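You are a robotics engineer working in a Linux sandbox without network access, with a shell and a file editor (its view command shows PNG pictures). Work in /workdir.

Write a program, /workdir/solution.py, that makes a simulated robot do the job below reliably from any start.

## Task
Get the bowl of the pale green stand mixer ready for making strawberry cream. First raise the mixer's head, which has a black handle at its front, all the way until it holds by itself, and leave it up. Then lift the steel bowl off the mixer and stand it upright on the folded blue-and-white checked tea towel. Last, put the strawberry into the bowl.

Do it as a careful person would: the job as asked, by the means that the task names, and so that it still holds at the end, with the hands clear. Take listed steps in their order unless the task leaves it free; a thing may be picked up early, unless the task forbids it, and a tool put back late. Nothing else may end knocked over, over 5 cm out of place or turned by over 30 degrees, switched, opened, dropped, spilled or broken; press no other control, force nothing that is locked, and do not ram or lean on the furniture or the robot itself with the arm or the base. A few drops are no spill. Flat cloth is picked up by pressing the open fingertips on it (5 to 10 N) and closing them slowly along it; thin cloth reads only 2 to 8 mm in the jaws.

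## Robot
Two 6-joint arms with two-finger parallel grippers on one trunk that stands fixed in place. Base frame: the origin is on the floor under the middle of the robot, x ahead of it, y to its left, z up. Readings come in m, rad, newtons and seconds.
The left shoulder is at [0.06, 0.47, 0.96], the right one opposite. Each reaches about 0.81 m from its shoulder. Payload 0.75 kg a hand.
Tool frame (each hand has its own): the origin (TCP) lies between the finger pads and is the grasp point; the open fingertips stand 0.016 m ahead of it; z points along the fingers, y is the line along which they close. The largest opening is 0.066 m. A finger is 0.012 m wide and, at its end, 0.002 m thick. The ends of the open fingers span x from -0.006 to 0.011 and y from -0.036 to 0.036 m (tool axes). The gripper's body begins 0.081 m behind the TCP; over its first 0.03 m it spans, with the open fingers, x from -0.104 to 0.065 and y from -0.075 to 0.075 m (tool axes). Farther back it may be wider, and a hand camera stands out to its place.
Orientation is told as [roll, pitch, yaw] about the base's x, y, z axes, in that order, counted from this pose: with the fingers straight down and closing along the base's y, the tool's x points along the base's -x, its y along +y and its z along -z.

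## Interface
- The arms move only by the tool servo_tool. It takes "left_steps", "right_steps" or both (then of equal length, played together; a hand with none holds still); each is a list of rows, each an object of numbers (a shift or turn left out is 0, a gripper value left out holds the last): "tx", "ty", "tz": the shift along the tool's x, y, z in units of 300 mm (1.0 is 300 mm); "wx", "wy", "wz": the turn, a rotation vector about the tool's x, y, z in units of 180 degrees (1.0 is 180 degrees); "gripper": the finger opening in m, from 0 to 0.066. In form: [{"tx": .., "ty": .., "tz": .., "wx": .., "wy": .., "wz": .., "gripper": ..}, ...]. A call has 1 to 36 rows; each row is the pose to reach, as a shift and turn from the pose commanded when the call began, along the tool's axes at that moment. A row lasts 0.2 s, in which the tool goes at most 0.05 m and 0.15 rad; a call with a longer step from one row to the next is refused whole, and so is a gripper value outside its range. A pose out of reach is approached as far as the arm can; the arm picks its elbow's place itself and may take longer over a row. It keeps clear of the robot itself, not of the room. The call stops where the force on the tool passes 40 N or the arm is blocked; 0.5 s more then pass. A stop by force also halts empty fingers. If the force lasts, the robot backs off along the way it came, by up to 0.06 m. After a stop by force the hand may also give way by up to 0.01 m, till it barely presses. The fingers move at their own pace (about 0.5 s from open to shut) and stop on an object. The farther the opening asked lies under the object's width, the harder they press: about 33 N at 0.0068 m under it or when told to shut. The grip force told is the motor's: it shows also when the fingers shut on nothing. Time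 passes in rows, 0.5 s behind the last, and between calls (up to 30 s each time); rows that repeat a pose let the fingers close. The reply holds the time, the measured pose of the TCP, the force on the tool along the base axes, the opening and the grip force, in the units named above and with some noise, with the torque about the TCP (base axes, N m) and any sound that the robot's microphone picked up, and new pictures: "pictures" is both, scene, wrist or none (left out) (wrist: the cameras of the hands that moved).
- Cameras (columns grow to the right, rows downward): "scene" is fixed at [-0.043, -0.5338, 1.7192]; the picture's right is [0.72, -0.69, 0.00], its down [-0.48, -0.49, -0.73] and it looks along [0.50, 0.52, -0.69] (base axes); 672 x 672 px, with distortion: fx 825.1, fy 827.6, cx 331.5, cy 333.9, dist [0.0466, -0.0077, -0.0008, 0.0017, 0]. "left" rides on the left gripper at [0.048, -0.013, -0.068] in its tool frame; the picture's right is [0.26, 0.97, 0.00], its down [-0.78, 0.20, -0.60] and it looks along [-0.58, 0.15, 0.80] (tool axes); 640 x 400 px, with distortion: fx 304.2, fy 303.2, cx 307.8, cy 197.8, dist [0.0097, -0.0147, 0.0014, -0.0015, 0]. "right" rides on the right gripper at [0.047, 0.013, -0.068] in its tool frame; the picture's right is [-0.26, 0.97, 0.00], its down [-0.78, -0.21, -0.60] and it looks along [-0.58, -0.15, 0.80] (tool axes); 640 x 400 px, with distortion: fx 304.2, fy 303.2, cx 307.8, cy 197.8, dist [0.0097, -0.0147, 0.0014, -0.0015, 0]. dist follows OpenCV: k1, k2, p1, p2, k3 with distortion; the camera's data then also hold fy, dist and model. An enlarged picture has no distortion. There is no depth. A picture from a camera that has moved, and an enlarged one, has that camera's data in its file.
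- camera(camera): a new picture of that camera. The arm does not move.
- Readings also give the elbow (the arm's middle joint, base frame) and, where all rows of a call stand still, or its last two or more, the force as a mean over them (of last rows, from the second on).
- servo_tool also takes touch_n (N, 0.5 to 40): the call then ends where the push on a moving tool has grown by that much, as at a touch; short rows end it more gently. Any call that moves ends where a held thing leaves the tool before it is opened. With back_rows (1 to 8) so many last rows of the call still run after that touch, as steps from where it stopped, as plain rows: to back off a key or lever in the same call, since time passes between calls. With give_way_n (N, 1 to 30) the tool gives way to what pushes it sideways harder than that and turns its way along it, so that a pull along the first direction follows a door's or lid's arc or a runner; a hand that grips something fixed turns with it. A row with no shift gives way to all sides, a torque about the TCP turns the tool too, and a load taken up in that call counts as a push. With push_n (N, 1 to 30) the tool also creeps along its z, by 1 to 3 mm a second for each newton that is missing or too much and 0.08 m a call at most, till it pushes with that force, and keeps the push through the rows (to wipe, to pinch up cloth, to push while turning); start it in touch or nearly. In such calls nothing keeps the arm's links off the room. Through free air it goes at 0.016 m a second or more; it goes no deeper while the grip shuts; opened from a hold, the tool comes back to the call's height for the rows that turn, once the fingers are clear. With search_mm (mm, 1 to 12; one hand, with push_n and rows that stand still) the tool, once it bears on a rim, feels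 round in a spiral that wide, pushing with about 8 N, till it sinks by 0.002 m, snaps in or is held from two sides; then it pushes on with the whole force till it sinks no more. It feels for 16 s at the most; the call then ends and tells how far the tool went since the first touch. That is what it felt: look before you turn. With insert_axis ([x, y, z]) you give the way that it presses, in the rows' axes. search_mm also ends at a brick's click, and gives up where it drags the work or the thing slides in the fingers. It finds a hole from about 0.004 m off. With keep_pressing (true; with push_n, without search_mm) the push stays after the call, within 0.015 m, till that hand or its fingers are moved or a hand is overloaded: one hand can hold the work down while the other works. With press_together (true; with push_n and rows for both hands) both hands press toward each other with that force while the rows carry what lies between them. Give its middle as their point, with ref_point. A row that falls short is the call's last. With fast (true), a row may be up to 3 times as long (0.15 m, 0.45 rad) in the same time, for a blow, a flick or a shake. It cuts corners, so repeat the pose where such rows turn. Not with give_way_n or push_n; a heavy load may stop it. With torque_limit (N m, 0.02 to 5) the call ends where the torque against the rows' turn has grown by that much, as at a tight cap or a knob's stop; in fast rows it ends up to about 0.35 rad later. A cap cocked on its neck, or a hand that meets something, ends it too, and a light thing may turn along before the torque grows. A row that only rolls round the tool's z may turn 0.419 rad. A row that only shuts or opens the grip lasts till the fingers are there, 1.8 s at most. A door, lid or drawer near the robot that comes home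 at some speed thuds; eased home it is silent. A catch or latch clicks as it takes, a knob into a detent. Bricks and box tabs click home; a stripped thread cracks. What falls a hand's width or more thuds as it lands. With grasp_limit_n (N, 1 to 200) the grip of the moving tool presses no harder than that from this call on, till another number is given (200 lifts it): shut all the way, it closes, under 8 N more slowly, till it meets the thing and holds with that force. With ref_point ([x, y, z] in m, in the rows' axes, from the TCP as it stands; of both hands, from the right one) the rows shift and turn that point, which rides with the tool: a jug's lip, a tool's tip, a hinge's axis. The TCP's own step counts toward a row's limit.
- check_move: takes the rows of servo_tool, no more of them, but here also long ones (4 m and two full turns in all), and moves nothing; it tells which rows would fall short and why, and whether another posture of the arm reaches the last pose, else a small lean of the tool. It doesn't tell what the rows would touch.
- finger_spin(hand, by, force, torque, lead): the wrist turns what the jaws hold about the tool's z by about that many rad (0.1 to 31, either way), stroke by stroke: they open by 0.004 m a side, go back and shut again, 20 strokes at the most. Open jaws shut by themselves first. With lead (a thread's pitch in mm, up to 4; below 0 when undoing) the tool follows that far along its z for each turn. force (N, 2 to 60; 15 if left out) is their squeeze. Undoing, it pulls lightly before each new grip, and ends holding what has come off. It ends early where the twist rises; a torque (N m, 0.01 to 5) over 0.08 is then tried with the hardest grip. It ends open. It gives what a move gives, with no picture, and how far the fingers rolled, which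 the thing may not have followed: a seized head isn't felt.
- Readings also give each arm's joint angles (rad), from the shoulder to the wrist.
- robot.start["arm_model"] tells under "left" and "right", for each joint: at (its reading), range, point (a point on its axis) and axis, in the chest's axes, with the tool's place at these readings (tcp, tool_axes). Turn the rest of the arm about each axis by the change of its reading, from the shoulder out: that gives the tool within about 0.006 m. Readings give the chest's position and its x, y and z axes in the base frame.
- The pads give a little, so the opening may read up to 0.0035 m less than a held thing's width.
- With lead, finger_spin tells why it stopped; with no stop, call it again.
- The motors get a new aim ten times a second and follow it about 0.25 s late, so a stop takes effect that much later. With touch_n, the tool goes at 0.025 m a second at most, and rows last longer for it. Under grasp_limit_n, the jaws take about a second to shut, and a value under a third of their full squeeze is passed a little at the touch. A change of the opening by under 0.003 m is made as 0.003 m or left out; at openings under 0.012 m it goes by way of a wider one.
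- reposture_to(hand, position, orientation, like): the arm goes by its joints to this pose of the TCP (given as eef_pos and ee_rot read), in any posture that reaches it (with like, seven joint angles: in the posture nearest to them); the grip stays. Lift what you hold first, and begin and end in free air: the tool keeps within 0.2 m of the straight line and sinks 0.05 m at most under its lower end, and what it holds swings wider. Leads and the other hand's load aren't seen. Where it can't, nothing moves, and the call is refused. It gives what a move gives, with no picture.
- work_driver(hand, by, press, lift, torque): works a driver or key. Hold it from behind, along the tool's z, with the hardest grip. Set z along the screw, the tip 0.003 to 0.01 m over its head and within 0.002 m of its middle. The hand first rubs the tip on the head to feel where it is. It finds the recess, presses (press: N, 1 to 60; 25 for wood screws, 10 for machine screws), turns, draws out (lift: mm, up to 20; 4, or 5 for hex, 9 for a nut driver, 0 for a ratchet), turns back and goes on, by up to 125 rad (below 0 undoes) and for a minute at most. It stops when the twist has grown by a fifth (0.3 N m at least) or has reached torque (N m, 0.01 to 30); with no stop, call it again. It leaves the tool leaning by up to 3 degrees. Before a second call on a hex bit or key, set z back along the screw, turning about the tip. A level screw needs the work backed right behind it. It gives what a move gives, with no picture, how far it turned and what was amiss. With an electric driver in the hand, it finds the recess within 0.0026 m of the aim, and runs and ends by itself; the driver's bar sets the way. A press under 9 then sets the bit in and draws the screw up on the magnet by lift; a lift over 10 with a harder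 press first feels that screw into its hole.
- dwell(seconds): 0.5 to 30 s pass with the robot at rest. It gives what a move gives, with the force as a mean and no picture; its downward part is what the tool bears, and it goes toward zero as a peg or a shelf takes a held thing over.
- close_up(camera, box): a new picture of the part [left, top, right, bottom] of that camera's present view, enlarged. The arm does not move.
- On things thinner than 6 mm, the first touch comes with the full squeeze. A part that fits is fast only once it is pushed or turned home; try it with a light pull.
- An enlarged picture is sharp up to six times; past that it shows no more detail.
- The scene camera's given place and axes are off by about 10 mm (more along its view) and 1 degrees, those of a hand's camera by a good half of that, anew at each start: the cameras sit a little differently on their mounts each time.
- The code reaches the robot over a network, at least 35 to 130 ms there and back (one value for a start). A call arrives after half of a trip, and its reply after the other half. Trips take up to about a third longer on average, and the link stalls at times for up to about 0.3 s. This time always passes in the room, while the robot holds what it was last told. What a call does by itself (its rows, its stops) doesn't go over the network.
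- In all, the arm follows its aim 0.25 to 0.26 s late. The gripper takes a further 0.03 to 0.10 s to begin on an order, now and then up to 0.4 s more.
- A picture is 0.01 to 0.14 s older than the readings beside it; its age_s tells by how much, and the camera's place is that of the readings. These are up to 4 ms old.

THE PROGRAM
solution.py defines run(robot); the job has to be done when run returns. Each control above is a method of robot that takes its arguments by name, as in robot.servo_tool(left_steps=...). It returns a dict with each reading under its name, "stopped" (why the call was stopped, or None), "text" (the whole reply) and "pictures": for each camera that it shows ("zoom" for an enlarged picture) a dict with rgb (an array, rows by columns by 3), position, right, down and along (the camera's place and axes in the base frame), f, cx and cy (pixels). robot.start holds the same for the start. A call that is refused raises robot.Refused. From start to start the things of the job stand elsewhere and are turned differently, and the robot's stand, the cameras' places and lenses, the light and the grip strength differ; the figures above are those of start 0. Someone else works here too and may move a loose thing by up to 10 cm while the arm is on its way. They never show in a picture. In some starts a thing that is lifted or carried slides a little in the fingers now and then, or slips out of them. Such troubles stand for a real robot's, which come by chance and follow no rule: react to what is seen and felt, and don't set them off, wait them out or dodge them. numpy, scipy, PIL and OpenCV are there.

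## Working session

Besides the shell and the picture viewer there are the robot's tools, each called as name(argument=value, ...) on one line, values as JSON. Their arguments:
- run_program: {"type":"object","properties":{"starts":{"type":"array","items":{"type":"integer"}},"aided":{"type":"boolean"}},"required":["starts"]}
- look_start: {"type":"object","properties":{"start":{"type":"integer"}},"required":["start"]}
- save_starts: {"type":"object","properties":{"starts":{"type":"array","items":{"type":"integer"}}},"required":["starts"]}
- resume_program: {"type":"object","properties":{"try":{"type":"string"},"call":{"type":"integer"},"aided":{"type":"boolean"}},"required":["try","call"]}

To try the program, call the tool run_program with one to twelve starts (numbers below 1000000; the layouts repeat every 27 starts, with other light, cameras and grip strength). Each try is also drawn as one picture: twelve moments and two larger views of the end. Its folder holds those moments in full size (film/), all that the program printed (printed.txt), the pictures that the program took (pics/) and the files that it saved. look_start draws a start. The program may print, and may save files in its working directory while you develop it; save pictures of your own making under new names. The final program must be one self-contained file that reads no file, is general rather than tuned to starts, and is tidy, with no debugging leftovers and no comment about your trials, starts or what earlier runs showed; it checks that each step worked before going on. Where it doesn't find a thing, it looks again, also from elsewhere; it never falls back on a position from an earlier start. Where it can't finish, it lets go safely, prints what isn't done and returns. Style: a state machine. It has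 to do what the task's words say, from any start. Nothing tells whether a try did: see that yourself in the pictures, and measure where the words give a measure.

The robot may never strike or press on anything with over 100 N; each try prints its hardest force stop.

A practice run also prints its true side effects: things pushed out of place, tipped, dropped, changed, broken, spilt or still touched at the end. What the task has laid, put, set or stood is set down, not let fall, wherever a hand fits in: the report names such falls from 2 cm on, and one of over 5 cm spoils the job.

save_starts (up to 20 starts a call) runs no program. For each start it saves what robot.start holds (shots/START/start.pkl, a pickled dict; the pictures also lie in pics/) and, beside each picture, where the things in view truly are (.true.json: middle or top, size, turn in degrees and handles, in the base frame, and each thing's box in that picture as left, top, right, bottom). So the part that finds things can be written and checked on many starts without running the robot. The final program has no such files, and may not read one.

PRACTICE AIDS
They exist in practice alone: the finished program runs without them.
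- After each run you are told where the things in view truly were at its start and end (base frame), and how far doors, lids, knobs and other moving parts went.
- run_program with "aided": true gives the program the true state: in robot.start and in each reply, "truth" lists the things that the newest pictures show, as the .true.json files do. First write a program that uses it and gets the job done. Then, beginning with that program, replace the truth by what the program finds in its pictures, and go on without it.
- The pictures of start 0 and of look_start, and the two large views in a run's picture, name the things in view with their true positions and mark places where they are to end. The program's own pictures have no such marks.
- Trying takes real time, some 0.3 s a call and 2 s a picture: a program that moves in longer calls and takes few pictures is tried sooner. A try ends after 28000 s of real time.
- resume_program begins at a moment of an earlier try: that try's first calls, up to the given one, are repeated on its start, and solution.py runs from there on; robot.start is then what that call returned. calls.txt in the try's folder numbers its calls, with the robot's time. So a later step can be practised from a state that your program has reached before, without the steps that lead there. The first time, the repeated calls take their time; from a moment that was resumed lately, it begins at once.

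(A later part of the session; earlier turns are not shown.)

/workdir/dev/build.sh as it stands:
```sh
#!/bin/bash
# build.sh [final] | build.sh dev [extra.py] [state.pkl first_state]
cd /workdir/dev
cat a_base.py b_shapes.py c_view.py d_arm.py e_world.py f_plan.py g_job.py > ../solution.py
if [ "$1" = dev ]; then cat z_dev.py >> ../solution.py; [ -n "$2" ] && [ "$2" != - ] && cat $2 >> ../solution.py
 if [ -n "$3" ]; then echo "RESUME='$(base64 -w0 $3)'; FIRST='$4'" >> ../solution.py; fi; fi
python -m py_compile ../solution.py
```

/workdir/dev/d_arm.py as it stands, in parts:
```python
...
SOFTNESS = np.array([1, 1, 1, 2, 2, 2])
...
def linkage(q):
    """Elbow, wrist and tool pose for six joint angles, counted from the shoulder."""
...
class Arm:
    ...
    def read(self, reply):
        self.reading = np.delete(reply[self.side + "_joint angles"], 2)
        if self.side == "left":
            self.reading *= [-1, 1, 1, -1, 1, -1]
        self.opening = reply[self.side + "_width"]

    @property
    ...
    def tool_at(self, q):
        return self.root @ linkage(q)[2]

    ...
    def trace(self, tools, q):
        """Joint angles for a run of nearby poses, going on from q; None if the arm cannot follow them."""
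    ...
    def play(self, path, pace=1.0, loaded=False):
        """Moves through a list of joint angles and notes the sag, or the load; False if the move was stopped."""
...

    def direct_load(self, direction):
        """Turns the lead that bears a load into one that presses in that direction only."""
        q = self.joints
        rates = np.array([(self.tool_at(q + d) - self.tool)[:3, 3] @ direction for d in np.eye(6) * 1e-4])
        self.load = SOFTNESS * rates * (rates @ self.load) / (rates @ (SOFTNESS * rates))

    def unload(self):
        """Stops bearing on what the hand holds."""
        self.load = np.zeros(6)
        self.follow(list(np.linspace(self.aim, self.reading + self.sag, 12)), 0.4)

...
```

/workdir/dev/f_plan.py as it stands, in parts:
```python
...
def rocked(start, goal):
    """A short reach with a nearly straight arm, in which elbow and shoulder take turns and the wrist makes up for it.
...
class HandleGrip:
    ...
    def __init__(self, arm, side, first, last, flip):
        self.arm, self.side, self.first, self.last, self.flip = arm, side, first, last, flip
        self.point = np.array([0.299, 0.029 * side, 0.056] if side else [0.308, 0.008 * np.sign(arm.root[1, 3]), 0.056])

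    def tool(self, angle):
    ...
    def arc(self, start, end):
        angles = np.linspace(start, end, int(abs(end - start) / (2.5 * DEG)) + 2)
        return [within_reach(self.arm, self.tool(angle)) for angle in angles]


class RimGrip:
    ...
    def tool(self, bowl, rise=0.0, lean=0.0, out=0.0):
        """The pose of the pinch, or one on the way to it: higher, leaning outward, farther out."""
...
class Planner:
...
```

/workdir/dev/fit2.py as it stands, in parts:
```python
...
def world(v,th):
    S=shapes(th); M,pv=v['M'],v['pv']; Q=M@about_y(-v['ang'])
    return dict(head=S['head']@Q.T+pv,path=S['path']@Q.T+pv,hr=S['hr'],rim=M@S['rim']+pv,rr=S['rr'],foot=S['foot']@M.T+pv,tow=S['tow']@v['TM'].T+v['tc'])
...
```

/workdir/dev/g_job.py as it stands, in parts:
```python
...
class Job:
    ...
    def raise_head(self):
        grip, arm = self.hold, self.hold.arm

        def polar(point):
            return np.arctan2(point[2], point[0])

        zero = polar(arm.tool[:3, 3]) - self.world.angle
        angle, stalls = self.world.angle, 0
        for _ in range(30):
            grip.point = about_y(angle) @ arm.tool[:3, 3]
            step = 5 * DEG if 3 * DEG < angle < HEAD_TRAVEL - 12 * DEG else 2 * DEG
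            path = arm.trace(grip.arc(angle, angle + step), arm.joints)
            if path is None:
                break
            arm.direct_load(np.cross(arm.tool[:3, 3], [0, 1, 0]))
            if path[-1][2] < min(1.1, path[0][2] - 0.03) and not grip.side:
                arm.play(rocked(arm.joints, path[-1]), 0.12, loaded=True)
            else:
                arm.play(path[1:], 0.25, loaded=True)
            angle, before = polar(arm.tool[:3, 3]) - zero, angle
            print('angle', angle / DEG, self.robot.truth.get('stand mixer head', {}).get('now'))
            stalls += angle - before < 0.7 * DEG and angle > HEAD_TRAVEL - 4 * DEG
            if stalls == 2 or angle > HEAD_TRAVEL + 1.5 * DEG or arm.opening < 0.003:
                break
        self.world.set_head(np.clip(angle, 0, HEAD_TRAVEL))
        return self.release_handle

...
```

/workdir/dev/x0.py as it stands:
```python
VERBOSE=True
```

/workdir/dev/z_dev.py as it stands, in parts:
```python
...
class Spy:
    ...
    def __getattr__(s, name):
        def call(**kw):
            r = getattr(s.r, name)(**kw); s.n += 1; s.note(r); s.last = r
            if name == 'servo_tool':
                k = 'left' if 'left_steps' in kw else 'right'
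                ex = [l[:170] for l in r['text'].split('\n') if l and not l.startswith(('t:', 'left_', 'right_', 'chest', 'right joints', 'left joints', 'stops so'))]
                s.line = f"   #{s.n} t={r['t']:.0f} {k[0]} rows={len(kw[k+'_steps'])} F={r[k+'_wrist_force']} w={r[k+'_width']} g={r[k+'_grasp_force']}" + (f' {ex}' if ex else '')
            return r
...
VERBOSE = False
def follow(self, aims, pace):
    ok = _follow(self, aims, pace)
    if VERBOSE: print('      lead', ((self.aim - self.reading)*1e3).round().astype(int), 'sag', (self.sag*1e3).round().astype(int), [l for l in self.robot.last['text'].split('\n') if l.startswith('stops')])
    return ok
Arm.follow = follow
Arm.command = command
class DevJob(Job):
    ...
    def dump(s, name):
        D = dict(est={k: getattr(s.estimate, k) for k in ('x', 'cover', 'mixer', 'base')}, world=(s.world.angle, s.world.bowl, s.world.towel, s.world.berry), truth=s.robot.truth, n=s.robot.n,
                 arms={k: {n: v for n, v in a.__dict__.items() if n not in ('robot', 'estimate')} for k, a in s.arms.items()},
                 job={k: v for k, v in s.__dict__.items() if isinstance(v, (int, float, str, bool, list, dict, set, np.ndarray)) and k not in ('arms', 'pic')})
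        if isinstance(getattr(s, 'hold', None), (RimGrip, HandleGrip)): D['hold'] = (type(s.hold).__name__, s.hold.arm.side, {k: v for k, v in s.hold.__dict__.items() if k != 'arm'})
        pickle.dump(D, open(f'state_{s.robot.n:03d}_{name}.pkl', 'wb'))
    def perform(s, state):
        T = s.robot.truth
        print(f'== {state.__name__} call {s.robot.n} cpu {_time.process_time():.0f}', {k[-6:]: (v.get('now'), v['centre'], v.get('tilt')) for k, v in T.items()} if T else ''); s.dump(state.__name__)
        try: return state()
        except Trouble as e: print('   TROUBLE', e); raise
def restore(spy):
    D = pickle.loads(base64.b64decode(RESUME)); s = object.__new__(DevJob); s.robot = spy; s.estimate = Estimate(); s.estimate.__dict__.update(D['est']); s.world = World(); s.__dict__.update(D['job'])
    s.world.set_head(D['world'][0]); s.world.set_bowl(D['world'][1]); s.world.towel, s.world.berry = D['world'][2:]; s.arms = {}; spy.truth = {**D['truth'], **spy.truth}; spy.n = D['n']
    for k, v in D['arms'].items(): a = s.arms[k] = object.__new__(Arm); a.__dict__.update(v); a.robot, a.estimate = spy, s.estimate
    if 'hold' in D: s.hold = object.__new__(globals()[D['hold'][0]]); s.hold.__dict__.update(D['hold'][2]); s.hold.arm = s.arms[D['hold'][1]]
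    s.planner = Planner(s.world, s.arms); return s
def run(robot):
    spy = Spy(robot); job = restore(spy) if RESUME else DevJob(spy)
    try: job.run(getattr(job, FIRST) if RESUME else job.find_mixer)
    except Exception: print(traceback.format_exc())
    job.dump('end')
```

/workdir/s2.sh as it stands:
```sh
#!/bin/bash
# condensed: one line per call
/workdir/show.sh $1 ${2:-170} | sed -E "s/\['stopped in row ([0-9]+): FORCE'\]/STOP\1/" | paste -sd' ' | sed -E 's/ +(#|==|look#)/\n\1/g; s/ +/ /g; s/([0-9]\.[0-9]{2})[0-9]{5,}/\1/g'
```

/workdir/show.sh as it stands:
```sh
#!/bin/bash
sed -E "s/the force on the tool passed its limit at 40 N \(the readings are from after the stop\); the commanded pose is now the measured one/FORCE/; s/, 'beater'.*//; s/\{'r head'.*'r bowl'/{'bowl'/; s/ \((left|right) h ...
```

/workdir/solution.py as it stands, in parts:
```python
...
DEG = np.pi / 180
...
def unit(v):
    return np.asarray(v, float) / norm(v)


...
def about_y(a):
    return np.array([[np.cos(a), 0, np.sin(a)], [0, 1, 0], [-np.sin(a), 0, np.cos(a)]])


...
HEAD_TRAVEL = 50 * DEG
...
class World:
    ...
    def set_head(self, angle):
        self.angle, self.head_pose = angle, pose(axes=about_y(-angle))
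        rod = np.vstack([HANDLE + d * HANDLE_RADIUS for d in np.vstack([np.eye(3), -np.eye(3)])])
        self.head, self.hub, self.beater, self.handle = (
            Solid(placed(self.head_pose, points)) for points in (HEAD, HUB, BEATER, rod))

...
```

```bash
cd /workdir/dev && cat > x3.py <<'E'
def raise_head(self):
    grip, arm = self.hold, self.hold.arm
    a0 = arm.aim.copy(); a1 = a0 + [0, -0.06, -0.02, 0.02, 0, 0]
    for k in range(3):
        for a in (a1, a0): arm.follow(list(np.linspace(arm.aim, a, 20)), 0.4)
    arm.grip(0.03); arm.grip(0.03); print(arm.aim - arm.reading)
    r = self.robot.last
    r2 = self.robot.check_move(left_steps=[{'tx': 0.0}]); print(r2['text'])
    r2 = self.robot.reposture_to(hand='left', position=r['left_eef_pos'], orientation=r['left_ee_rot']); print(r['text']); print(r2['text'])
    return None
DevJob.raise_head = raise_head
E
./build.sh dev x3.py ../runs/013_start1/state_012_raise_head.pkl raise_head
```

```text
(no output)
```

resume_program(try="013_start1", call=12, aided=true)

```text
start 1: the program ran to its end; ended at 34 s after 10 calls; force stops 0; side effects: mixer head was not taken as far as it goes; picture: runs/016_start1/film.png
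truly, at the start (base frame, m): stand mixer head middle [0.64, 0.261, 1.036], turned to -0.0 degrees (shut 0.0, open 50.0); mixer bowl middle [0.658, 0.18, 0.866], turned 0.0 degrees; folded tea towel middle [0.42, 0.3, 0.758], turned 0.0 degrees; hulled strawberry middle [0.474, -0.026, 0.768], turned -145.0 degrees
truly, at the end (base frame, m): stand mixer head middle [0.64, 0.261, 1.036], turned to 0.1 degrees (shut 0.0, open 50.0); mixer bowl middle [0.658, 0.18, 0.866], turned 0.0 degrees; folded tea towel middle [0.42, 0.3, 0.758], turned 0.0 degrees; hulled strawberry middle [0.474, -0.026, 0.768], turned -145.0 degrees; stand mixer beater middle [0.64, 0.18, 0.882], turned to 0.0 degrees (shut 0.0, open 180.0); stand mixer speed dial middle [0.713, 0.335, 1.038], turned to 0.0 degrees (shut 0.0, open 120.0); stand mixer middle [0.64, 0.25, 0.862], turned 0.0 degrees; dining table middle [0.75, 0.248, 0.375], turned 3.0 degrees
truly, parts that move: stand mixer head turns from 0 (shut) to 50 (open) degrees: -0 at the start, -0 to 0.1 on the way, 0.1 at the end; stand mixer beater turns from 0 (shut) to 180 (open) degrees: -0 at the start, -0 to -0 on the way, 0 at the end; stand mixer speed dial turns from 0 (shut) to 120 (open) degrees: 0 at the start, 0 to 0 on the way, 0 at the end
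 -16.3] w=0.0107 g=33.0 p [301 -30  55] q [-0.84  0.76  1.15  1.85  0.88 -0.43]
   #14 t=24 l rows=4 F=[-18.7, 17.1, 3.6] w=0.0107 g=32.9 p [301 -30  55] q [-0.84  0.76  1.15  1.85  0.89 -0.43]
   #15 t=26 l rows=4 F=[-12.7, 8.2, -14.9] w=0.0107 g=32.9 p [301 -30  55] q [-0.84  0.76  1.15  1.85  0.89 -0.44]
   #16 t=27 l rows=4 F=[-13.6, 10.8, 2.8] w=0.0107 g=32.8 p [301 -30  56] q [-0.84  0.76  1.15  1.86  0.89 -0.44]
   #17 t=28 l rows=4 F=[-14.6, 7.8, -16.1] w=0.0107 g=32.9 p [301 -30  56] q [-0.84  0.76  1.15  1.86  0.89 -0.44]
   #18 t=30 l rows=4 F=[-11.7, 10.7, 3.6] w=0.0107 g=32.9 p [301 -30  57] q [-0.84  0.76  1.15  1.86  0.89 -0.44]
   #19 t=31 l rows=3 F=[-8.9, 8.8, 1.5] w=0.0296 g=0.0 p [301 -30  55] q [-0.84  0.76  1.15  1.85  0.89 -0.43]
   #20 t=33 l rows=3 F=[-8.1, 8.9, 1.9] w=0.0296 g=0.2 p [301 -30  55] q [-0.84  0.76  1.15  1.85  0.89 -0.43]
[ 0.00033324 -0.007928    0.0083311   0.00531282 -0.00429044 -0.01620334]
every row is in reach
t: 32.6
left_eef_pos: [0.6237, 0.0927, 1.0392]
left_ee_rot: [1.585, -0.012, -1.508]
left_wrist_force: [-8.1, 8.9, 1.9]
left_mean force: [-9.09, 8.33, 2.06]
left_moment: [0.07, -0.2, 0.2]
left_width: 0.0296
left_grasp_force: 0.2
left_joint angles: [0.819, 0.763, 0.0, 1.145, -1.852, 0.934, 0.447]
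left_elbow: [0.2312, 0.287, 1.1361]
right_eef_pos: [0.3006, -0.4705, 1.158]
right_ee_rot: [-0.003, 0.007, 0.003]
right_wrist_force: [0.2, -0.4, 0.5]
right_mean force: [0.25, -0.13, 0.04]
right_moment: [0.01, 0.01, 0.01]
right_width: 0.0659
right_grasp_force: 0.1
right_joint angles: [0.002, -0.335, 0.0, 1.585, -0.005, 1.901, -0.003]
right_elbow: [0.0181, -0.4701, 1.263]
left joints allow a turn about the tool's z of: [3.491, -2.618]
chest position: [-0.0002, -0.0, 0.96]
chest axes: [[1.0, 0.0, 0.0], [0.0, 1.0, 0.0], [0.0, 0.0, 1.0]]
t: 33.5
left_eef_pos: [0.6239, 0.0927, 1.0337]
left_ee_rot: [1.578, -0.007, -1.508]
left_wrist_force: [-0.5, -0.3, 2.8]
left_moment: [0.08, -0.16, 0.14]
left_width: 0.0296
left_grasp_force: 0.0
left_joint angles: [0.819, 0.771, 0.0, 1.145, -1.848, 0.934, 0.447]
left_elbow: [0.232, 0.286, 1.1341]
right_eef_pos: [0.3006, -0.4705, 1.158]
right_ee_rot: [-0.003, 0.007, 0.003]
right_wrist_force: [0.6, 0.3, 0.6]
right_moment: [0.02, 0.01, 0.03]
right_width: 0.0659
right_grasp_force: 0.1
right_joint angles: [0.002, -0.335, 0.0, 1.585, -0.005, 1.901, -0.003]
right_elbow: [0.0181, -0.4701, 1.263]
chest position: [-0.0002, -0.0, 0.96]
chest axes: [[1.0, 0.0, 0.0], [0.0, 1.0, 0.0], [0.0, 0.0, 1.0]]
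```

```bash
cd /workdir/dev && python - <<'E'
s=open('d_arm.py').read()
a=s.index("    def direct_load("); b=s.index("    def unload(")
s=s[:a]+'''    def direct_load(self, direction, most):
        """Turns the lead that bears a load into one that presses in that direction only, and no longer than most."""
        q = self.joints
        rates = np.array([(self.tool_at(q + d) - self.tool)[:3, 3] @ direction for d in np.eye(6) * 1e-4]) * 1e4
        self.load = SOFTNESS * rates * min(rates @ self.load, most - rates @ self.sag) / (rates @ (SOFTNESS * rates))

    @property
    def stretching_force(self):
        """The part of the force reading that points away from the shoulder."""
        return self.force @ unit(linkage(self.reading)[1])

'''+s[b:]
s=s.replace('''        self.opening = reply[self.side + "_width"]
''','''        self.opening, self.force = reply[self.side + "_width"], np.array(reply[self.side + "_wrist_force"])
''')
open('d_arm.py','w').write(s)
s=open('g_job.py').read()
a=s.index("        angle, stalls = self.world.angle, 0"); b=s.index("        self.world.set_head(np.clip(angle")
s=s[:a]+'''        angle, step, stalls = self.world.angle, 2 * DEG, 0
        for _ in range(120):
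            grip.point = about_y(angle) @ arm.tool[:3, 3]
            path = arm.trace(grip.arc(angle, angle + step), arm.joints)
            if path is None:
                break
            arm.direct_load(unit(np.cross(arm.tool[:3, 3], [0, 1, 0])), 0.068)
            arm.sag[2] -= 0.0002 * max(arm.stretching_force - 5, 0)
            if path[-1][2] < min(1.1, path[0][2] - 0.03) and not grip.side:
                free = arm.play(rocked(arm.joints, path[-1]), 0.2, loaded=True)
            else:
                free = arm.play(path[1:], 0.25, loaded=True)
            if not free:
                arm.load *= 0.4
            angle, before = polar(arm.tool[:3, 3]) - zero, angle
            step = np.clip(1.2 * (angle - before), 1.2 * DEG, 5 * DEG if angle < HEAD_TRAVEL - 12 * DEG else 2 * DEG)
            print('angle', angle / DEG)
            stalls = stalls + 1 if angle - before < 0.2 * DEG else 0
            if stalls > (1 if angle > HEAD_TRAVEL - 2 * DEG else 14) or angle > HEAD_TRAVEL + 1.5 * DEG or arm.opening < 0.003:
                break
'''+s[b:]
open('g_job.py','w').write(s)
s=open('f_plan.py').read()
s=s.replace("[0.308, 0.008 * np.sign","[0.311, 0.008 * np.sign")
open('f_plan.py','w').write(s)
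s=open('z_dev.py').read()
a=s.index("    if VERBOSE: print("); b=s.index("    return ok\nArm.follow")
s=s[:a]+"    if VERBOSE: print('      lead', ((self.aim - self.reading)*1e3).round().astype(int))\n"+s[b:]
open('z_dev.py','w').write(s)
E
cat >> x0.py <<'E'
E
sed -i "s/; the commanded pose is now the measured one//" /dev/null
python - <<'E'
s=open('/workdir/dev/z_dev.py').read()
s=s.replace("ex = [l[:170] for l in","ex = [l.replace('the force on the tool passed its limit at 40 N (the readings are from after the stop)', 'FORCE').replace('; the commanded pose is now the measured one', '').replace(' (left hand)', '').replace(' (right hand)', '')[:150] for l in")
s=s.replace("""{k[-6:]: (v.get('now'), v['centre'], v.get('tilt')) for k, v in T.items()} if T else '')""","""{k.split()[-1]: v['now'] if k.endswith('head') else v['centre'] + [v.get('tilt')] for k, v in T.items() if k.split()[-1] in ('head', 'bowl', 'strawberry')} if T else '')""")
s=s.replace("    job.dump('end')\n","    job.dump('end')\n    print('.' * 1500)\n")
open('/workdir/dev/z_dev.py','w').write(s)
E
./build.sh dev x0.py ../runs/013_start1/state_012_raise_head.pkl raise_head; sed -i 's/^        self.opening, self.force = /        self.opening, self.force = /' ../solution.py; python - <<'E'
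s=open('/workdir/solution.py').read()
s=s.replace("    s.planner = Planner(s.world, s.arms); return s","    [a.read(spy.start) for a in s.arms.values()]; s.planner = Planner(s.world, s.arms); return s")
open('/workdir/solution.py','w').write(s)
s=open('/workdir/dev/z_dev.py').read()
s=s.replace("    s.planner = Planner(s.world, s.arms); return s","    [a.read(spy.start) for a in s.arms.values()]; s.planner = Planner(s.world, s.arms); return s")
open('/workdir/dev/z_dev.py','w').write(s)
E
```

```text
sed: couldn't edit /dev/null: not a regular file
```

resume_program(try="013_start1", call=12, aided=true)

```text
start 1: the program ran to its end; ended at 132 s after 125 calls; force stops 0; side effects: mixer head was not taken as far as it goes; picture: runs/017_start1/film.png
truly, at the start (base frame, m): stand mixer head middle [0.64, 0.261, 1.036], turned to -0.0 degrees (shut 0.0, open 50.0); mixer bowl middle [0.658, 0.18, 0.866], turned 0.0 degrees; folded tea towel middle [0.42, 0.3, 0.758], turned 0.0 degrees; hulled strawberry middle [0.474, -0.026, 0.768], turned -145.0 degrees
truly, at the end (base frame, m): stand mixer head middle [0.64, 0.281, 1.069], turned to 16.7 degrees (shut 0.0, open 50.0); mixer bowl middle [0.659, 0.18, 0.866], turned 0.0 degrees; folded tea towel middle [0.42, 0.3, 0.758], turned 0.0 degrees; hulled strawberry middle [0.474, -0.026, 0.768], turned -145.0 degrees; stand mixer beater middle [0.641, 0.159, 0.945], turned to 0.0 degrees (shut 0.0, open 180.0); stand mixer speed dial middle [0.713, 0.353, 1.05], turned to 0.0 degrees (shut 0.0, open 120.0); stand mixer middle [0.641, 0.25, 0.862], turned 0.0 degrees
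truly, parts that move: stand mixer head turns from 0 (shut) to 50 (open) degrees: -0 at the start, -0 to 16.7 on the way, 16.7 at the end; stand mixer beater turns from 0 (shut) to 180 (open) degrees: -0 at the start, -0 to -0 on the way, 0 at the end; stand mixer speed dial turns from 0 (shut) to 120 (open) degrees: 0 at the start, 0 to 0 on the way, 0 at the end
4
   #132 t=125 l rows=1 F=[2.5, -17.0, -19.9] w=0.0107 g=32.5 p [284 -11 140] q [-0.8   0.69  0.98  1.67  0.82 -0.45]
      lead [  25 -100  -19   21  -10   -5]
angle 15.906115754495085
== release_handle call 132 cpu 1 {'head': 16.2, 'bowl': [0.659, 0.18, 0.866, 0], 'strawberry': [0.474, -0.026, 0.768, 0]}
   #133 t=127 l rows=5 F=[-26.6, 24.6, -9.3] w=0.0107 g=33.6 p [283 -11 144] q [-0.8   0.69  0.97  1.65  0.83 -0.44]
      lead [ -3 -20  -5  15  -6 -11]
   #134 t=128 l rows=3 F=[-8.9, 9.1, -2.4] w=0.0237 g=0.0 p [285 -12 150] q [-0.8   0.7   0.95  1.66  0.83 -0.44]
   #135 t=130 l rows=7 F=[13.0, -16.0, 0.8] w=0.0237 g=0.1 p [ 288 -101  176] q [-0.93  0.45  1.29  1.71  0.95 -0.51]
      lead [ -3 -44  10 -13   2  -4]
   #136 t=132 l rows=3 F=[11.1, -13.9, -0.1] w=0.0655 g=0.1 p [ 289 -102  175] q [-0.93  0.45  1.3   1.71  0.95 -0.51]
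== check_head call 136 cpu 1 {'head': 16.7, 'bowl': [0.659, 0.18, 0.866, 0], 'strawberry': [0.474, -0.026, 0.768, 0]}
seen angle 17.999836028905214
............................................................................................................................................................................................................................................................................................................................................................................................................................................................................................................................................................................................................................................................................................................................................................................................................................................................................................................................................................................................................................................................................................................................................................................................................................................................................................................................................................................................................................................................................................................................................................
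```

```bash
cd /workdir && ./s2.sh 017_start1 | sed -E 's/ rows=[0-9]+//; s/ g=[0-9.]+//; s/ p \[[^]]*\]//' | awk 'NR<22 || NR%5==0 || /stopped/' | cut -c1-150 | head -60
```

```text
== raise_head call 12 cpu 0 {'head': -0.0, 'bowl': [0.658, 0.18, 0.866, 0], 'strawberry': [0.474, -0.026, 0.768, 0]}
#13 t=23 l F=[-4.3, 3.4, -9.0] w=0.0107 q [-0.84 0.76 1.15 1.84 0.88 -0.44] lead [ 2 -45 -3 2 2 -24] angle 0.09
#14 t=24 l F=[4.3, -5.7, -8.2] w=0.0107 q [-0.84 0.75 1.15 1.84 0.88 -0.45] lead [ 2 -47 -2 17 16 -13] angle 0.38
#15 t=24 l F=[-1.8, 3.7, -10.5] w=0.0107 q [-0.84 0.75 1.14 1.84 0.88 -0.45] lead [ 3 -55 0 17 14 -14] angle 0.59
#16 t=25 l F=[6.2, -5.3, -10.9] w=0.0107 q [-0.84 0.75 1.14 1.84 0.88 -0.45] lead [ 5 -63 3 18 15 -16] angle 0.59
#17 t=26 l F=[6.4, -6.3, -13.9] w=0.0107 q [-0.84 0.75 1.14 1.84 0.89 -0.45] lead [ 6 -70 -1 20 14 -12] angle 0.66
#18 t=27 l F=[3.2, -4.5, -15.6] w=0.0107 q [-0.84 0.75 1.14 1.84 0.89 -0.45] lead [ 8 -77 -4 22 13 -13] angle 0.68
#19 t=28 l F=[0.0, -0.6, -17.5] w=0.0107 q [-0.84 0.75 1.14 1.84 0.89 -0.45] lead [ 9 -84 -5 23 11 -13] angle 0.88
#20 t=29 l F=[6.3, -12.7, -18.5] w=0.0107 q [-0.84 0.75 1.14 1.84 0.89 -0.46] lead [ 10 -90 -11 20 9 -8] angle 0.93
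#21 t=30 l F=[-6.2, -0.5, -20.6] w=0.0107 q [-0.84 0.75 1.14 1.84 0.89 -0.45] lead [ 11 -96 -12 24 5 -4] angle 1.38
#22 t=30 l F=[1.6, -10.5, -23.5] w=0.0107 q [-0.84 0.75 1.14 1.84 0.89 -0.45] lead [ 13 -105 -14 23 4 -13] angle 1.38
#23 t=31 l F=[-0.1, -8.8, -24.7] w=0.0107 q [-0.84 0.75 1.13 1.84 0.89 -0.45] lead [ 14 -104 -12 26 4 -15] angle 1.73
#24 t=32 l F=[7.5, -16.9, -22.0] w=0.0107 q [-0.84 0.75 1.13 1.84 0.89 -0.45] lead [ 14 -107 -14 22 5 -14] angle 1.68
#25 t=33 l F=[-2.0, -7.0, -24.4] w=0.0107 q [-0.84 0.75 1.13 1.84 0.89 -0.46] lead [ 13 -105 -18 22 5 -10] angle 1.68
#26 t=34 l F=[-0.9, -7.0, -23.1] w=0.0107 q [-0.84 0.75 1.13 1.84 0.89 -0.46] lead [ 13 -105 -16 21 3 -9] angle 1.80
#27 t=35 l F=[6.1, -16.2, -21.3] w=0.0107 q [-0.84 0.75 1.13 1.84 0.89 -0.46] lead [ 14 -104 -15 21 2 -8] angle 2.05
#28 t=36 l F=[2.2, -11.6, -23.9] w=0.0107 q [-0.84 0.75 1.13 1.83 0.89 -0.46] lead [ 14 -106 -17 22 2 -10] angle 1.98
#29 t=37 l F=[5.5, -15.1, -24.6] w=0.0107 q [-0.84 0.75 1.13 1.83 0.89 -0.45] lead [ 14 -106 -16 25 4 -15] angle 1.89
#30 t=38 l F=[-2.7, -5.5, -25.3] w=0.0107 q [-0.84 0.75 1.13 1.83 0.89 -0.45] lead [ 14 -105 -15 27 4 -16] angle 1.99
#31 t=38 l F=[-1.5, -7.1, -24.4] w=0.0107 q [-0.84 0.75 1.13 1.83 0.89 -0.45] lead [ 14 -102 -16 27 3 -17] angle 2.21
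#32 t=39 l F=[2.3, -12.6, -22.0] w=0.0107 q [-0.84 0.75 1.13 1.83 0.89 -0.46] lead [ 14 -105 -16 25 2 -13] angle 2.21
#36 t=43 l F=[2.6, -12.7, -22.7] w=0.0107 q [-0.84 0.75 1.13 1.83 0.89 -0.46] lead [ 14 -105 -17 22 1 -7] angle 2.48
#41 t=47 l F=[-1.8, -9.1, -23.0] w=0.0107 q [-0.84 0.75 1.12 1.82 0.89 -0.46] lead [ 15 -105 -12 29 0 -14] angle 2.88
#46 t=51 l F=[-6.4, -5.3, -23.9] w=0.0107 q [-0.84 0.74 1.12 1.82 0.89 -0.46] lead [ 16 -107 -11 27 -4 -16] angle 3.47
#51 t=55 l F=[4.0, -13.0, -22.6] w=0.0107 q [-0.84 0.74 1.12 1.81 0.89 -0.46] lead [ 17 -109 -12 28 -7 -15] angle 3.84
#56 t=60 l F=[-6.8, -6.8, -24.2] w=0.0107 q [-0.84 0.74 1.11 1.81 0.89 -0.46] lead [ 14 -103 -17 27 -3 -15] angle 4.39
#61 t=64 l F=[-0.3, -11.5, -21.7] w=0.0107 q [-0.84 0.74 1.11 1.81 0.89 -0.47] lead [ 18 -108 -11 26 -8 -4] angle 4.84
#66 t=68 l F=[3.6, -16.8, -22.9] w=0.0107 q [-0.83 0.73 1.11 1.8 0.89 -0.46] lead [ 16 -106 -15 21 -8 -10] angle 5.43
#71 t=72 l F=[0.0, -13.9, -21.6] w=0.0107 q [-0.83 0.73 1.1 1.79 0.88 -0.47] lead [ 19 -107 -14 24 -9 -8] angle 5.92
#76 t=77 l F=[-3.4, -8.8, -23.8] w=0.0107 q [-0.83 0.73 1.1 1.79 0.88 -0.46] lead [ 19 -107 -16 23 -10 -11] angle 6.39
#81 t=81 l F=[-2.7, -9.6, -22.7] w=0.0107 q [-0.83 0.72 1.09 1.78 0.88 -0.46] lead [ 20 -106 -13 27 -13 -16] angle 7.04
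#86 t=85 l F=[-7.2, -2.6, -23.5] w=0.0107 q [-0.83 0.72 1.08 1.78 0.88 -0.47] lead [ 18 -107 -10 27 -13 -11] angle 7.78
#91 t=89 l F=[-5.1, -6.2, -24.6] w=0.0107 q [-0.83 0.72 1.08 1.77 0.87 -0.46] lead [ 20 -103 -19 24 -8 -12] angle 8.18
#96 t=94 l F=[-4.6, -7.5, -22.0] w=0.0107 q [-0.82 0.71 1.07 1.76 0.87 -0.46] lead [ 21 -105 -14 26 -13 -13] angle 9.09
#101 t=98 l F=[-3.3, -11.1, -23.6] w=0.0107 q [-0.82 0.71 1.06 1.75 0.86 -0.46] lead [ 22 -106 -14 30 -14 -19] angle 9.53
#106 t=102 l F=[-5.4, -7.1, -23.1] w=0.0107 q [-0.82 0.71 1.06 1.74 0.86 -0.46] lead [ 22 -102 -16 28 -12 -10] angle 10.42
#111 t=107 l F=[-4.6, -8.7, -23.3] w=0.0107 q [-0.82 0.71 1.05 1.74 0.85 -0.47] lead [ 23 -105 -19 17 -14 4] angle 11.23
#116 t=111 l F=[5.1, -18.8, -19.7] w=0.0107 q [-0.81 0.7 1.03 1.72 0.85 -0.47] lead [ 22 -106 -6 21 -15 -8] angle 12.75
#121 t=116 l F=[-8.3, -6.9, -23.0] w=0.0107 q [-0.8 0.7 1.01 1.7 0.83 -0.46] lead [ 22 -103 -18 17 -10 2] angle 13.83
#126 t=120 l F=[2.3, -16.2, -19.0] w=0.0107 q [-0.8 0.7 0.99 1.68 0.82 -0.45] lead [ 25 -101 -15 28 -10 -6] angle 14.76
#131 t=124 l F=[-7.6, -5.7, -22.8] w=0.0107 q [-0.8 0.7 0.98 1.67 0.82 -0.44] lead [ 25 -101 -14 27 -11 -12] angle 15.66
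#135 t=130 l F=[13.0, -16.0, 0.8] w=0.0237 q [-0.93 0.45 1.29 1.71 0.95 -0.51] lead [ -3 -44 10 -13 2 -4]
```

```bash
cd /workdir/dev && sed -i "s/print('.' \* 1500)/print(' ' * 1500 + '.')/" z_dev.py && ./build.sh dev x0.py && sed -i 's/for _ in range(120):/for _ in range(45):/' ../solution.py
```

```text
(no output)
```

run_program(starts=[7,28,3,4,14,15], aided=true)

```text
start 7: the program ran to its end; ended at 60 s after 60 calls; force stops 0; side effects: mixer head was not taken as far as it goes; picture: runs/018_start7/film.png
truly, at the start (base frame, m): stand mixer head middle [0.64, 0.261, 1.036], turned to -0.0 degrees (shut 0.0, open 50.0); mixer bowl middle [0.658, 0.18, 0.866], turned 0.0 degrees; folded tea towel middle [0.42, 0.3, 0.758], turned 0.0 degrees; hulled strawberry middle [0.407, -0.042, 0.768], turned -152.0 degrees
truly, at the end (base frame, m): stand mixer head middle [0.64, 0.261, 1.036], turned to 0.1 degrees (shut 0.0, open 50.0); mixer bowl middle [0.659, 0.18, 0.866], turned 0.0 degrees; folded tea towel middle [0.42, 0.3, 0.758], turned 0.0 degrees; hulled strawberry middle [0.407, -0.042, 0.768], turned -152.0 degrees; stand mixer beater middle [0.64, 0.18, 0.882], turned to 0.0 degrees (shut 0.0, open 180.0); stand mixer speed dial middle [0.713, 0.335, 1.038], turned to 0.0 degrees (shut 0.0, open 120.0); stand mixer middle [0.64, 0.25, 0.862], turned 0.0 degrees
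truly, parts that move: stand mixer head turns from 0 (shut) to 50 (open) degrees: -0 at the start, -0 to 4.3 on the way, 0.1 at the end; stand mixer beater turns from 0 (shut) to 180 (open) degrees: 0 at the start, 0 to 0 on the way, 0 at the end; stand mixer speed dial turns from 0 (shut) to 120 (open) degrees: 0 at the start, 0 to 0 on the way, 0 at the end
  #55 t=53 l rows=1 F=[-10.1, -2.8, -25.0] w=0.0108 g=30.4 p [295 -27  76] q [-0.82  0.71  1.16  1.83  0.87 -0.48]
      lead [  18 -109   -3   39   -5  -23]
angle 4.242580021181166
== release_handle call 55 cpu 5 {'head': 4.3, 'bowl': [0.659, 0.18, 0.866, 0], 'strawberry': [0.407, -0.042, 0.768, 0]}
   #56 t=55 l rows=5 F=[-12.5, 11.4, -1.4] w=0.0108 g=29.7 p [294 -27  77] q [-0.82  0.71  1.16  1.82  0.87 -0.47]
      lead [ -5 -16   4   6  -1 -16]
   #57 t=57 l rows=3 F=[-3.0, 2.6, -0.5] w=0.024 g=1.2 p [294 -27  76] q [-0.82  0.71  1.16  1.82  0.87 -0.47]
   #58 t=59 l rows=6 F=[13.4, -14.4, -3.6] w=0.0236 g=0.0 ['heard: click'] p [ 297 -114   92] q [-0.95  0.49  1.48  1.85  1.   -0.54]
      lead [-10 -47  23  -4  13 -18]
   #59 t=60 l rows=3 F=[10.9, -15.2, -4.0] w=0.066 g=0.0 p [ 296 -115   92] q [-0.96  0.49  1.49  1.84  1.   -0.54]
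== check_head call 59 cpu 5 {'head': 0.1, 'bowl': [0.659, 0.18, 0.866, 0], 'strawberry': [0.407, -0.042, 0.768, 0]}
seen angle 2.1252505811795612
                                                                                                                                                                                                                                                                                                                                                                                                                                                                                                                                                                                                                                                                                                                                                                                                                                                                                                                                                                                                                                                                                                                                                                                                                                                                                                                                                                                                                                                                                                                                                            .

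start 28: the program ran to its end; ended at 66 s after 60 calls; force stops 0; side effects: mixer head was not taken as far as it goes; picture: runs/018_start28/film.png
truly, at the start (base frame, m): stand mixer head middle [0.64, 0.261, 1.036], turned to -0.0 degrees (shut 0.0, open 50.0); mixer bowl middle [0.658, 0.18, 0.866], turned 0.0 degrees; folded tea towel middle [0.42, 0.3, 0.758], turned 0.0 degrees; hulled strawberry middle [0.474, -0.026, 0.768], turned -145.0 degrees
truly, at the end (base frame, m): stand mixer head middle [0.64, 0.268, 1.051], turned to 7.2 degrees (shut 0.0, open 50.0); mixer bowl middle [0.659, 0.18, 0.866], turned 0.0 degrees; folded tea towel middle [0.42, 0.3, 0.758], turned 0.0 degrees; hulled strawberry middle [0.474, -0.026, 0.768], turned -145.0 degrees; stand mixer beater middle [0.64, 0.169, 0.908], turned to 0.0 degrees (shut 0.0, open 180.0); stand mixer speed dial middle [0.713, 0.342, 1.044], turned to 0.0 degrees (shut 0.0, open 120.0); stand mixer middle [0.64, 0.25, 0.862], turned 0.0 degrees
truly, parts that move: stand mixer head turns from 0 (shut) to 50 (open) degrees: -0 at the start, -0 to 7.2 on the way, 7.2 at the end; stand mixer beater turns from 0 (shut) to 180 (open) degrees: 0 at the start, 0 to 0 on the way, 0 at the end; stand mixer speed dial turns from 0 (shut) to 120 (open) degrees: 0 at the start, 0 to 0 on the way, 0 at the end
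 -15]
angle 6.358135822623338
   #55 t=59 l rows=1 F=[3.4, -16.8, -20.2] w=0.0108 g=33.0 p [295 -21  92] q [-0.83  0.75  1.05  1.77  0.87 -0.44]
      lead [  21 -108   -5   32  -12  -18]
angle 6.66310863297244
== release_handle call 55 cpu 4 {'head': 7.1, 'bowl': [0.659, 0.18, 0.866, 0], 'strawberry': [0.474, -0.026, 0.768, 0]}
   #56 t=60 l rows=5 F=[-17.8, 18.9, -6.5] w=0.0106 g=33.2 p [295 -21  93] q [-0.83  0.75  1.04  1.75  0.87 -0.43]
      lead [ -1 -19  -2  10  -2 -15]
   #57 t=62 l rows=3 F=[-3.7, 3.9, -1.7] w=0.0238 g=0.1 p [296 -21  95] q [-0.83  0.75  1.04  1.76  0.87 -0.43]
   #58 t=64 l rows=7 F=[13.7, -15.8, -2.3] w=0.0238 g=0.1 p [ 299 -111  114] q [-0.97  0.52  1.38  1.8   1.01 -0.52]
      lead [ -1 -41   6 -10   2  -9]
   #59 t=65 l rows=3 F=[11.6, -14.0, -1.6] w=0.0655 g=0.0 p [ 298 -112  115] q [-0.97  0.52  1.39  1.79  1.01 -0.52]
== check_head call 59 cpu 4 {'head': 7.2, 'bowl': [0.659, 0.18, 0.866, 0], 'strawberry': [0.474, -0.026, 0.768, 0]}
seen angle None
                                                                                                                                                                                                                                                                                                                                                                                                                                                                                                                                                                                                                                                                                                                                                                                                                                                                                                                                                                                                                                                                                                                                                                                                                                                                                                                                                                                                                                                          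                                                                                                  .

start 3: the program ran to its end; ended at 58 s after 33 calls; force stops 1, the hardest at 40 N; side effects: none; picture: runs/018_start3/film.png
truly, at the start (base frame, m): stand mixer head middle [0.637, -0.056, 1.036], turned to -0.0 degrees (shut 0.0, open 50.0); mixer bowl middle [0.593, -0.126, 0.866], turned -45.0 degrees; folded tea towel middle [0.509, 0.127, 0.758], turned -45.0 degrees; hulled strawberry middle [0.39, -0.134, 0.768], turned 94.0 degrees
truly, at the end (base frame, m): stand mixer head middle [0.697, 0.004, 1.112], turned to 49.9 degrees (shut 0.0, open 50.0); mixer bowl middle [0.593, -0.126, 0.866], turned -45.0 degrees; folded tea towel middle [0.509, 0.127, 0.758], turned -45.0 degrees; stand mixer beater middle [0.577, -0.116, 1.074], turned to 0.0 degrees (shut 0.0, open 180.0); stand mixer speed dial middle [0.784, -0.012, 1.056], turned to 0.0 degrees (shut 0.0, open 120.0)
truly, parts that move: stand mixer head turns from 0 (shut) to 50 (open) degrees: -0 at the start, -0 to 50 on the way, 49.9 at the end; stand mixer beater turns from 0 (shut) to 180 (open) degrees: 0 at the start, 0 to 0 on the way, 0 at the end; stand mixer speed dial turns from 0 (shut) to 120 (open) degrees: 0 at the start, 0 to 0 on the way, 0 at the end

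angle 51.2602769924883
   #28 t=51 r rows=30 F=[8.2, 5.0, 4.7] w=0.006 g=33.1 ['stopped in row 5: FORCE'] p [140  -1 272] q [ 0.65  0.54  1.04  0.14 -0.34 -1.63]
      lead [0 0 0 0 0 0]
angle 51.77307907683248
== release_handle call 28 cpu 5 {'head': 50.0, 'bowl': [0.593, -0.126, 0.866, 0], 'strawberry': [0.39, -0.134, 0.768, 0]}
   #29 t=52 r rows=2 F=[-1.5, 1.9, -4.2] w=0.006 g=32.8 p [140   0 272] q [ 0.65  0.54  1.04  0.19 -0.34 -1.68]
      lead [-10 -11  -2  19  -1 -19]
   #30 t=54 r rows=3 F=[5.3, 4.8, 1.2] w=0.024 g=0.0 p [142   8 272] q [ 0.64  0.54  1.04  0.19 -0.34 -1.69]
   #31 t=56 r rows=10 F=[17.3, 9.7, 2.7] w=0.024 g=0.0 p [229   5 264] q [ 0.61  0.23  1.56  0.07 -0.59 -1.58]
      lead [  0 -23   1   0   9   5]
   #32 t=58 r rows=3 F=[15.8, 9.2, 1.3] w=0.0658 g=0.1 p [230   5 264] q [ 0.61  0.23  1.56  0.08 -0.59 -1.59]
== check_head call 32 cpu 5 {'head': 49.9, 'bowl': [0.593, -0.126, 0.866, 0], 'strawberry': [0.39, -0.134, 0.768, 0]}
seen angle 50.22328366888897
                                                                                                                                                                                                                                                                                                                                                                                                                                                                                                                                                                                                                                                                                                                                                                                                                                                                                                                                                                                                                                                                                                                                                                                                                                                                                                                                                                                                                                                           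                                                                                                 .

start 4: the program ran to its end; ended at 66 s after 34 calls; force stops 0; side effects: none; picture: runs/018_start4/film.png
truly, at the start (base frame, m): stand mixer head middle [0.637, -0.056, 1.036], turned to -0.0 degrees (shut 0.0, open 50.0); mixer bowl middle [0.593, -0.126, 0.866], turned -45.0 degrees; folded tea towel middle [0.509, 0.127, 0.758], turned -45.0 degrees; hulled strawberry middle [0.444, -0.018, 0.768], turned -26.0 degrees
truly, at the end (base frame, m): stand mixer head middle [0.697, 0.005, 1.112], turned to 50.0 degrees (shut 0.0, open 50.0); mixer bowl middle [0.593, -0.126, 0.866], turned -45.0 degrees; folded tea towel middle [0.509, 0.127, 0.758], turned -45.0 degrees; hulled strawberry middle [0.444, -0.018, 0.768], turned -26.0 degrees; stand mixer beater middle [0.577, -0.116, 1.074], turned to 0.0 degrees (shut 0.0, open 180.0); stand mixer middle [0.629, -0.064, 0.862], turned -45.0 degrees
truly, parts that move: stand mixer head turns from 0 (shut) to 50 (open) degrees: -0 at the start, -0 to 50 on the way, 50 at the end; stand mixer beater turns from 0 (shut) to 180 (open) degrees: 0 at the start, 0 to 0 on the way, 0 at the end; stand mixer speed dial turns from 0 (shut) to 120 (open) degrees: 0 at the start, 0 to 0 on the way, 0 at the end

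angle 50.75217961432127
   #29 t=59 r rows=31 F=[-12.6, -8.4, 0.9] w=0.005 g=33.0 p [136  -7 271] q [ 0.66  0.62  0.94  0.1  -0.37 -1.59]
      lead [ -8   1  19 -11 -26  -6]
angle 52.838896461041955
== release_handle call 29 cpu 5 {'head': 50.0, 'bowl': [0.593, -0.126, 0.866, 0], 'strawberry': [0.444, -0.018, 0.768, 0]}
   #30 t=60 r rows=2 F=[-21.5, -16.1, -9.8] w=0.005 g=33.3 p [136  -7 272] q [ 0.67  0.62  0.94  0.19 -0.37 -1.67]
      lead [ -7 -15   5   2  -2   2]
   #31 t=62 r rows=3 F=[-11.5, -8.3, -2.8] w=0.0236 g=0.0 p [137  -6 275] q [ 0.67  0.62  0.93  0.2  -0.37 -1.69]
   #32 t=65 r rows=11 F=[15.3, 11.0, 2.0] w=0.024 g=0.0 p [219  -9 258] q [ 0.65  0.29  1.48  0.09 -0.54 -1.61]
      lead [  0 -37  11   1 -13  13]
   #33 t=66 r rows=3 F=[13.1, 8.3, 1.3] w=0.0656 g=0.1 p [220 -11 260] q [ 0.65  0.29  1.49  0.09 -0.54 -1.61]
== check_head call 33 cpu 5 {'head': 50.0, 'bowl': [0.593, -0.126, 0.866, 0], 'strawberry': [0.444, -0.018, 0.768, 0]}
seen angle 50.38490252517344
                                                                                                                                                                                                                                                                                                                                                                                                                                                                                                                                                                                                                                                                                                                                                                                                                                                                                                                                                                                                                                                                                                                                                                                                                                                                                                                                                                                                                                                           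                                                                                                 .

start 14: the program ran to its end; ended at 90 s after 39 calls; force stops 0; side effects: none; picture: runs/018_start14/film.png
truly, at the start (base frame, m): stand mixer head middle [0.708, -0.056, 1.036], turned to -0.0 degrees (shut 0.0, open 50.0); mixer bowl middle [0.663, -0.126, 0.866], turned -45.0 degrees; folded tea towel middle [0.58, 0.127, 0.758], turned -45.0 degrees; hulled strawberry middle [0.489, -0.037, 0.768], turned 125.0 degrees
truly, at the end (base frame, m): stand mixer head middle [0.766, 0.003, 1.111], turned to 48.9 degrees (shut 0.0, open 50.0); mixer bowl middle [0.664, -0.126, 0.866], turned -45.0 degrees; folded tea towel middle [0.58, 0.127, 0.758], turned -45.0 degrees; hulled strawberry middle [0.489, -0.037, 0.768], turned 125.0 degrees; stand mixer beater middle [0.647, -0.117, 1.07], turned to 0.0 degrees (shut 0.0, open 180.0); stand mixer middle [0.7, -0.064, 0.862], turned -45.0 degrees
truly, parts that move: stand mixer head turns from 0 (shut) to 50 (open) degrees: -0 at the start, -0 to 48.9 on the way, 48.9 at the end; stand mixer beater turns from 0 (shut) to 180 (open) degrees: 0 at the start, 0 to 0 on the way, 0 at the end

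angle 49.80594154786483
   #34 t=83 r rows=3 F=[13.4, 10.0, 8.7] w=0.0063 g=32.6 p [148  -8 269] q [ 0.58  0.85  0.49  0.03 -0.13 -1.51]
      lead [-12 -33  53 -17 -24  -1]
angle 49.82683586587012
== release_handle call 34 cpu 5 {'head': 48.6, 'bowl': [0.664, -0.126, 0.866, 0], 'strawberry': [0.489, -0.037, 0.768, 0]}
   #35 t=84 r rows=1 F=[-31.6, -11.4, -9.0] w=0.0063 g=32.7 p [147  -8 271] q [ 0.58  0.87  0.45  0.09 -0.11 -1.56]
      lead [ -6 -27  42 -37 -32  44]
   #36 t=85 r rows=3 F=[-25.8, -9.1, -6.9] w=0.0243 g=0.1 p [146  -7 271] q [ 0.58  0.87  0.44  0.06 -0.1  -1.53]
   #37 t=88 r rows=13 F=[20.1, 14.1, 2.4] w=0.0243 g=0.1 p [223 -22 248] q [ 0.57  0.44  1.27  0.01 -0.47 -1.51]
      lead [ -3 -50  17   8  -8   2]
   #38 t=90 r rows=3 F=[10.8, 7.3, -3.1] w=0.066 g=0.1 p [224 -21 247] q [ 0.57  0.43  1.28  0.02 -0.46 -1.52]
== check_head call 38 cpu 5 {'head': 48.9, 'bowl': [0.664, -0.126, 0.866, 0], 'strawberry': [0.489, -0.037, 0.768, 0]}
seen angle 48.86838336802597
                                                                                                                                                                                                                                                                                                                                                                                                                                                                                                                                                                                                                                                                                                                                                                                                                                                                                                                                                                                                                                                                                                                                                                                                                                                                                                                                                                                                                                                           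                                                                                                 .

start 15: the program ran to its end; ended at 86 s after 37 calls; force stops 8, the hardest at 40 N; side effects: none; picture: runs/018_start15/film.png
truly, at the start (base frame, m): stand mixer head middle [0.708, -0.056, 1.036], turned to -0.0 degrees (shut 0.0, open 50.0); mixer bowl middle [0.663, -0.126, 0.866], turned -45.0 degrees; folded tea towel middle [0.58, 0.127, 0.758], turned -45.0 degrees; hulled strawberry middle [0.486, 0.025, 0.768], turned -37.0 degrees
truly, at the end (base frame, m): stand mixer head middle [0.765, 0.002, 1.11], turned to 48.2 degrees (shut 0.0, open 50.0); mixer bowl middle [0.664, -0.126, 0.866], turned -45.0 degrees; folded tea towel middle [0.58, 0.127, 0.758], turned -45.0 degrees; hulled strawberry middle [0.486, 0.025, 0.768], turned -37.0 degrees; stand mixer beater middle [0.646, -0.118, 1.068], turned to 0.0 degrees (shut 0.0, open 180.0); stand mixer middle [0.7, -0.064, 0.862], turned -45.0 degrees
truly, parts that move: stand mixer head turns from 0 (shut) to 50 (open) degrees: -0 at the start, -0 to 48.2 on the way, 48.2 at the end; stand mixer beater turns from 0 (shut) to 180 (open) degrees: 0 at the start, 0 to 0 on the way, 0 at the end; stand mixer speed dial turns from 0 (shut) to 120 (open) degrees: 0 at the start, 0 to 0 on the way, 0 at the end
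-0.01  0.01 -1.46]
   #37 t=86 r rows=13 F=[-0.9, -1.2, 0.2] w=0.0243 g=0.4 ['stopped in row 3: FORCE'] p [156  -5 268] q [ 0.58  0.79  0.57 -0.   -0.04 -1.47]
      lead [0 0 0 0 0 0]
   TROUBLE the right arm was stopped
Traceback (most recent call last):
  File "solution.py", line 1248, in run
    try: job.run(getattr(job, FIRST) if RESUME else job.find_mixer)
         ~~~~~~~^^^^^^^^^^^^^^^^^^^^^^^^^^^^^^^^^^^^^^^^^^^^^^^^^^^
  File "solution.py", line 1169, in run
    state = self.perform(state)
  File "solution.py", line 1238, in perform
    try: return state()
                ~~~~~^^
  File "solution.py", line 1154, in release_handle
    self.slide(arm, [tool, backed(tool, 0.04), shifted(backed(tool, 0.09), 0.02 * UP)], tolerance=0.02)
    ~~~~~~~~~~^^^^^^^^^^^^^^^^^^^^^^^^^^^^^^^^^^^^^^^^^^^^^^^^^^^^^^^^^^^^^^^^^^^^^^^^^^^^^^^^^^^^^^^^^
  File "solution.py", line 1068, in slide
    raise Trouble(f"the {arm.side} arm was stopped")
<run_path>.Trouble: the right arm was stopped

                                                                                                                                                                                                                                                                                                                                                                                                                                                                                                                                                                                                                                                                                                                                                                                                                                                                                                                                                                                                                                                                                                                                                                                                                                                                                                                                                                                                                                                          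                                                                                                  .
```

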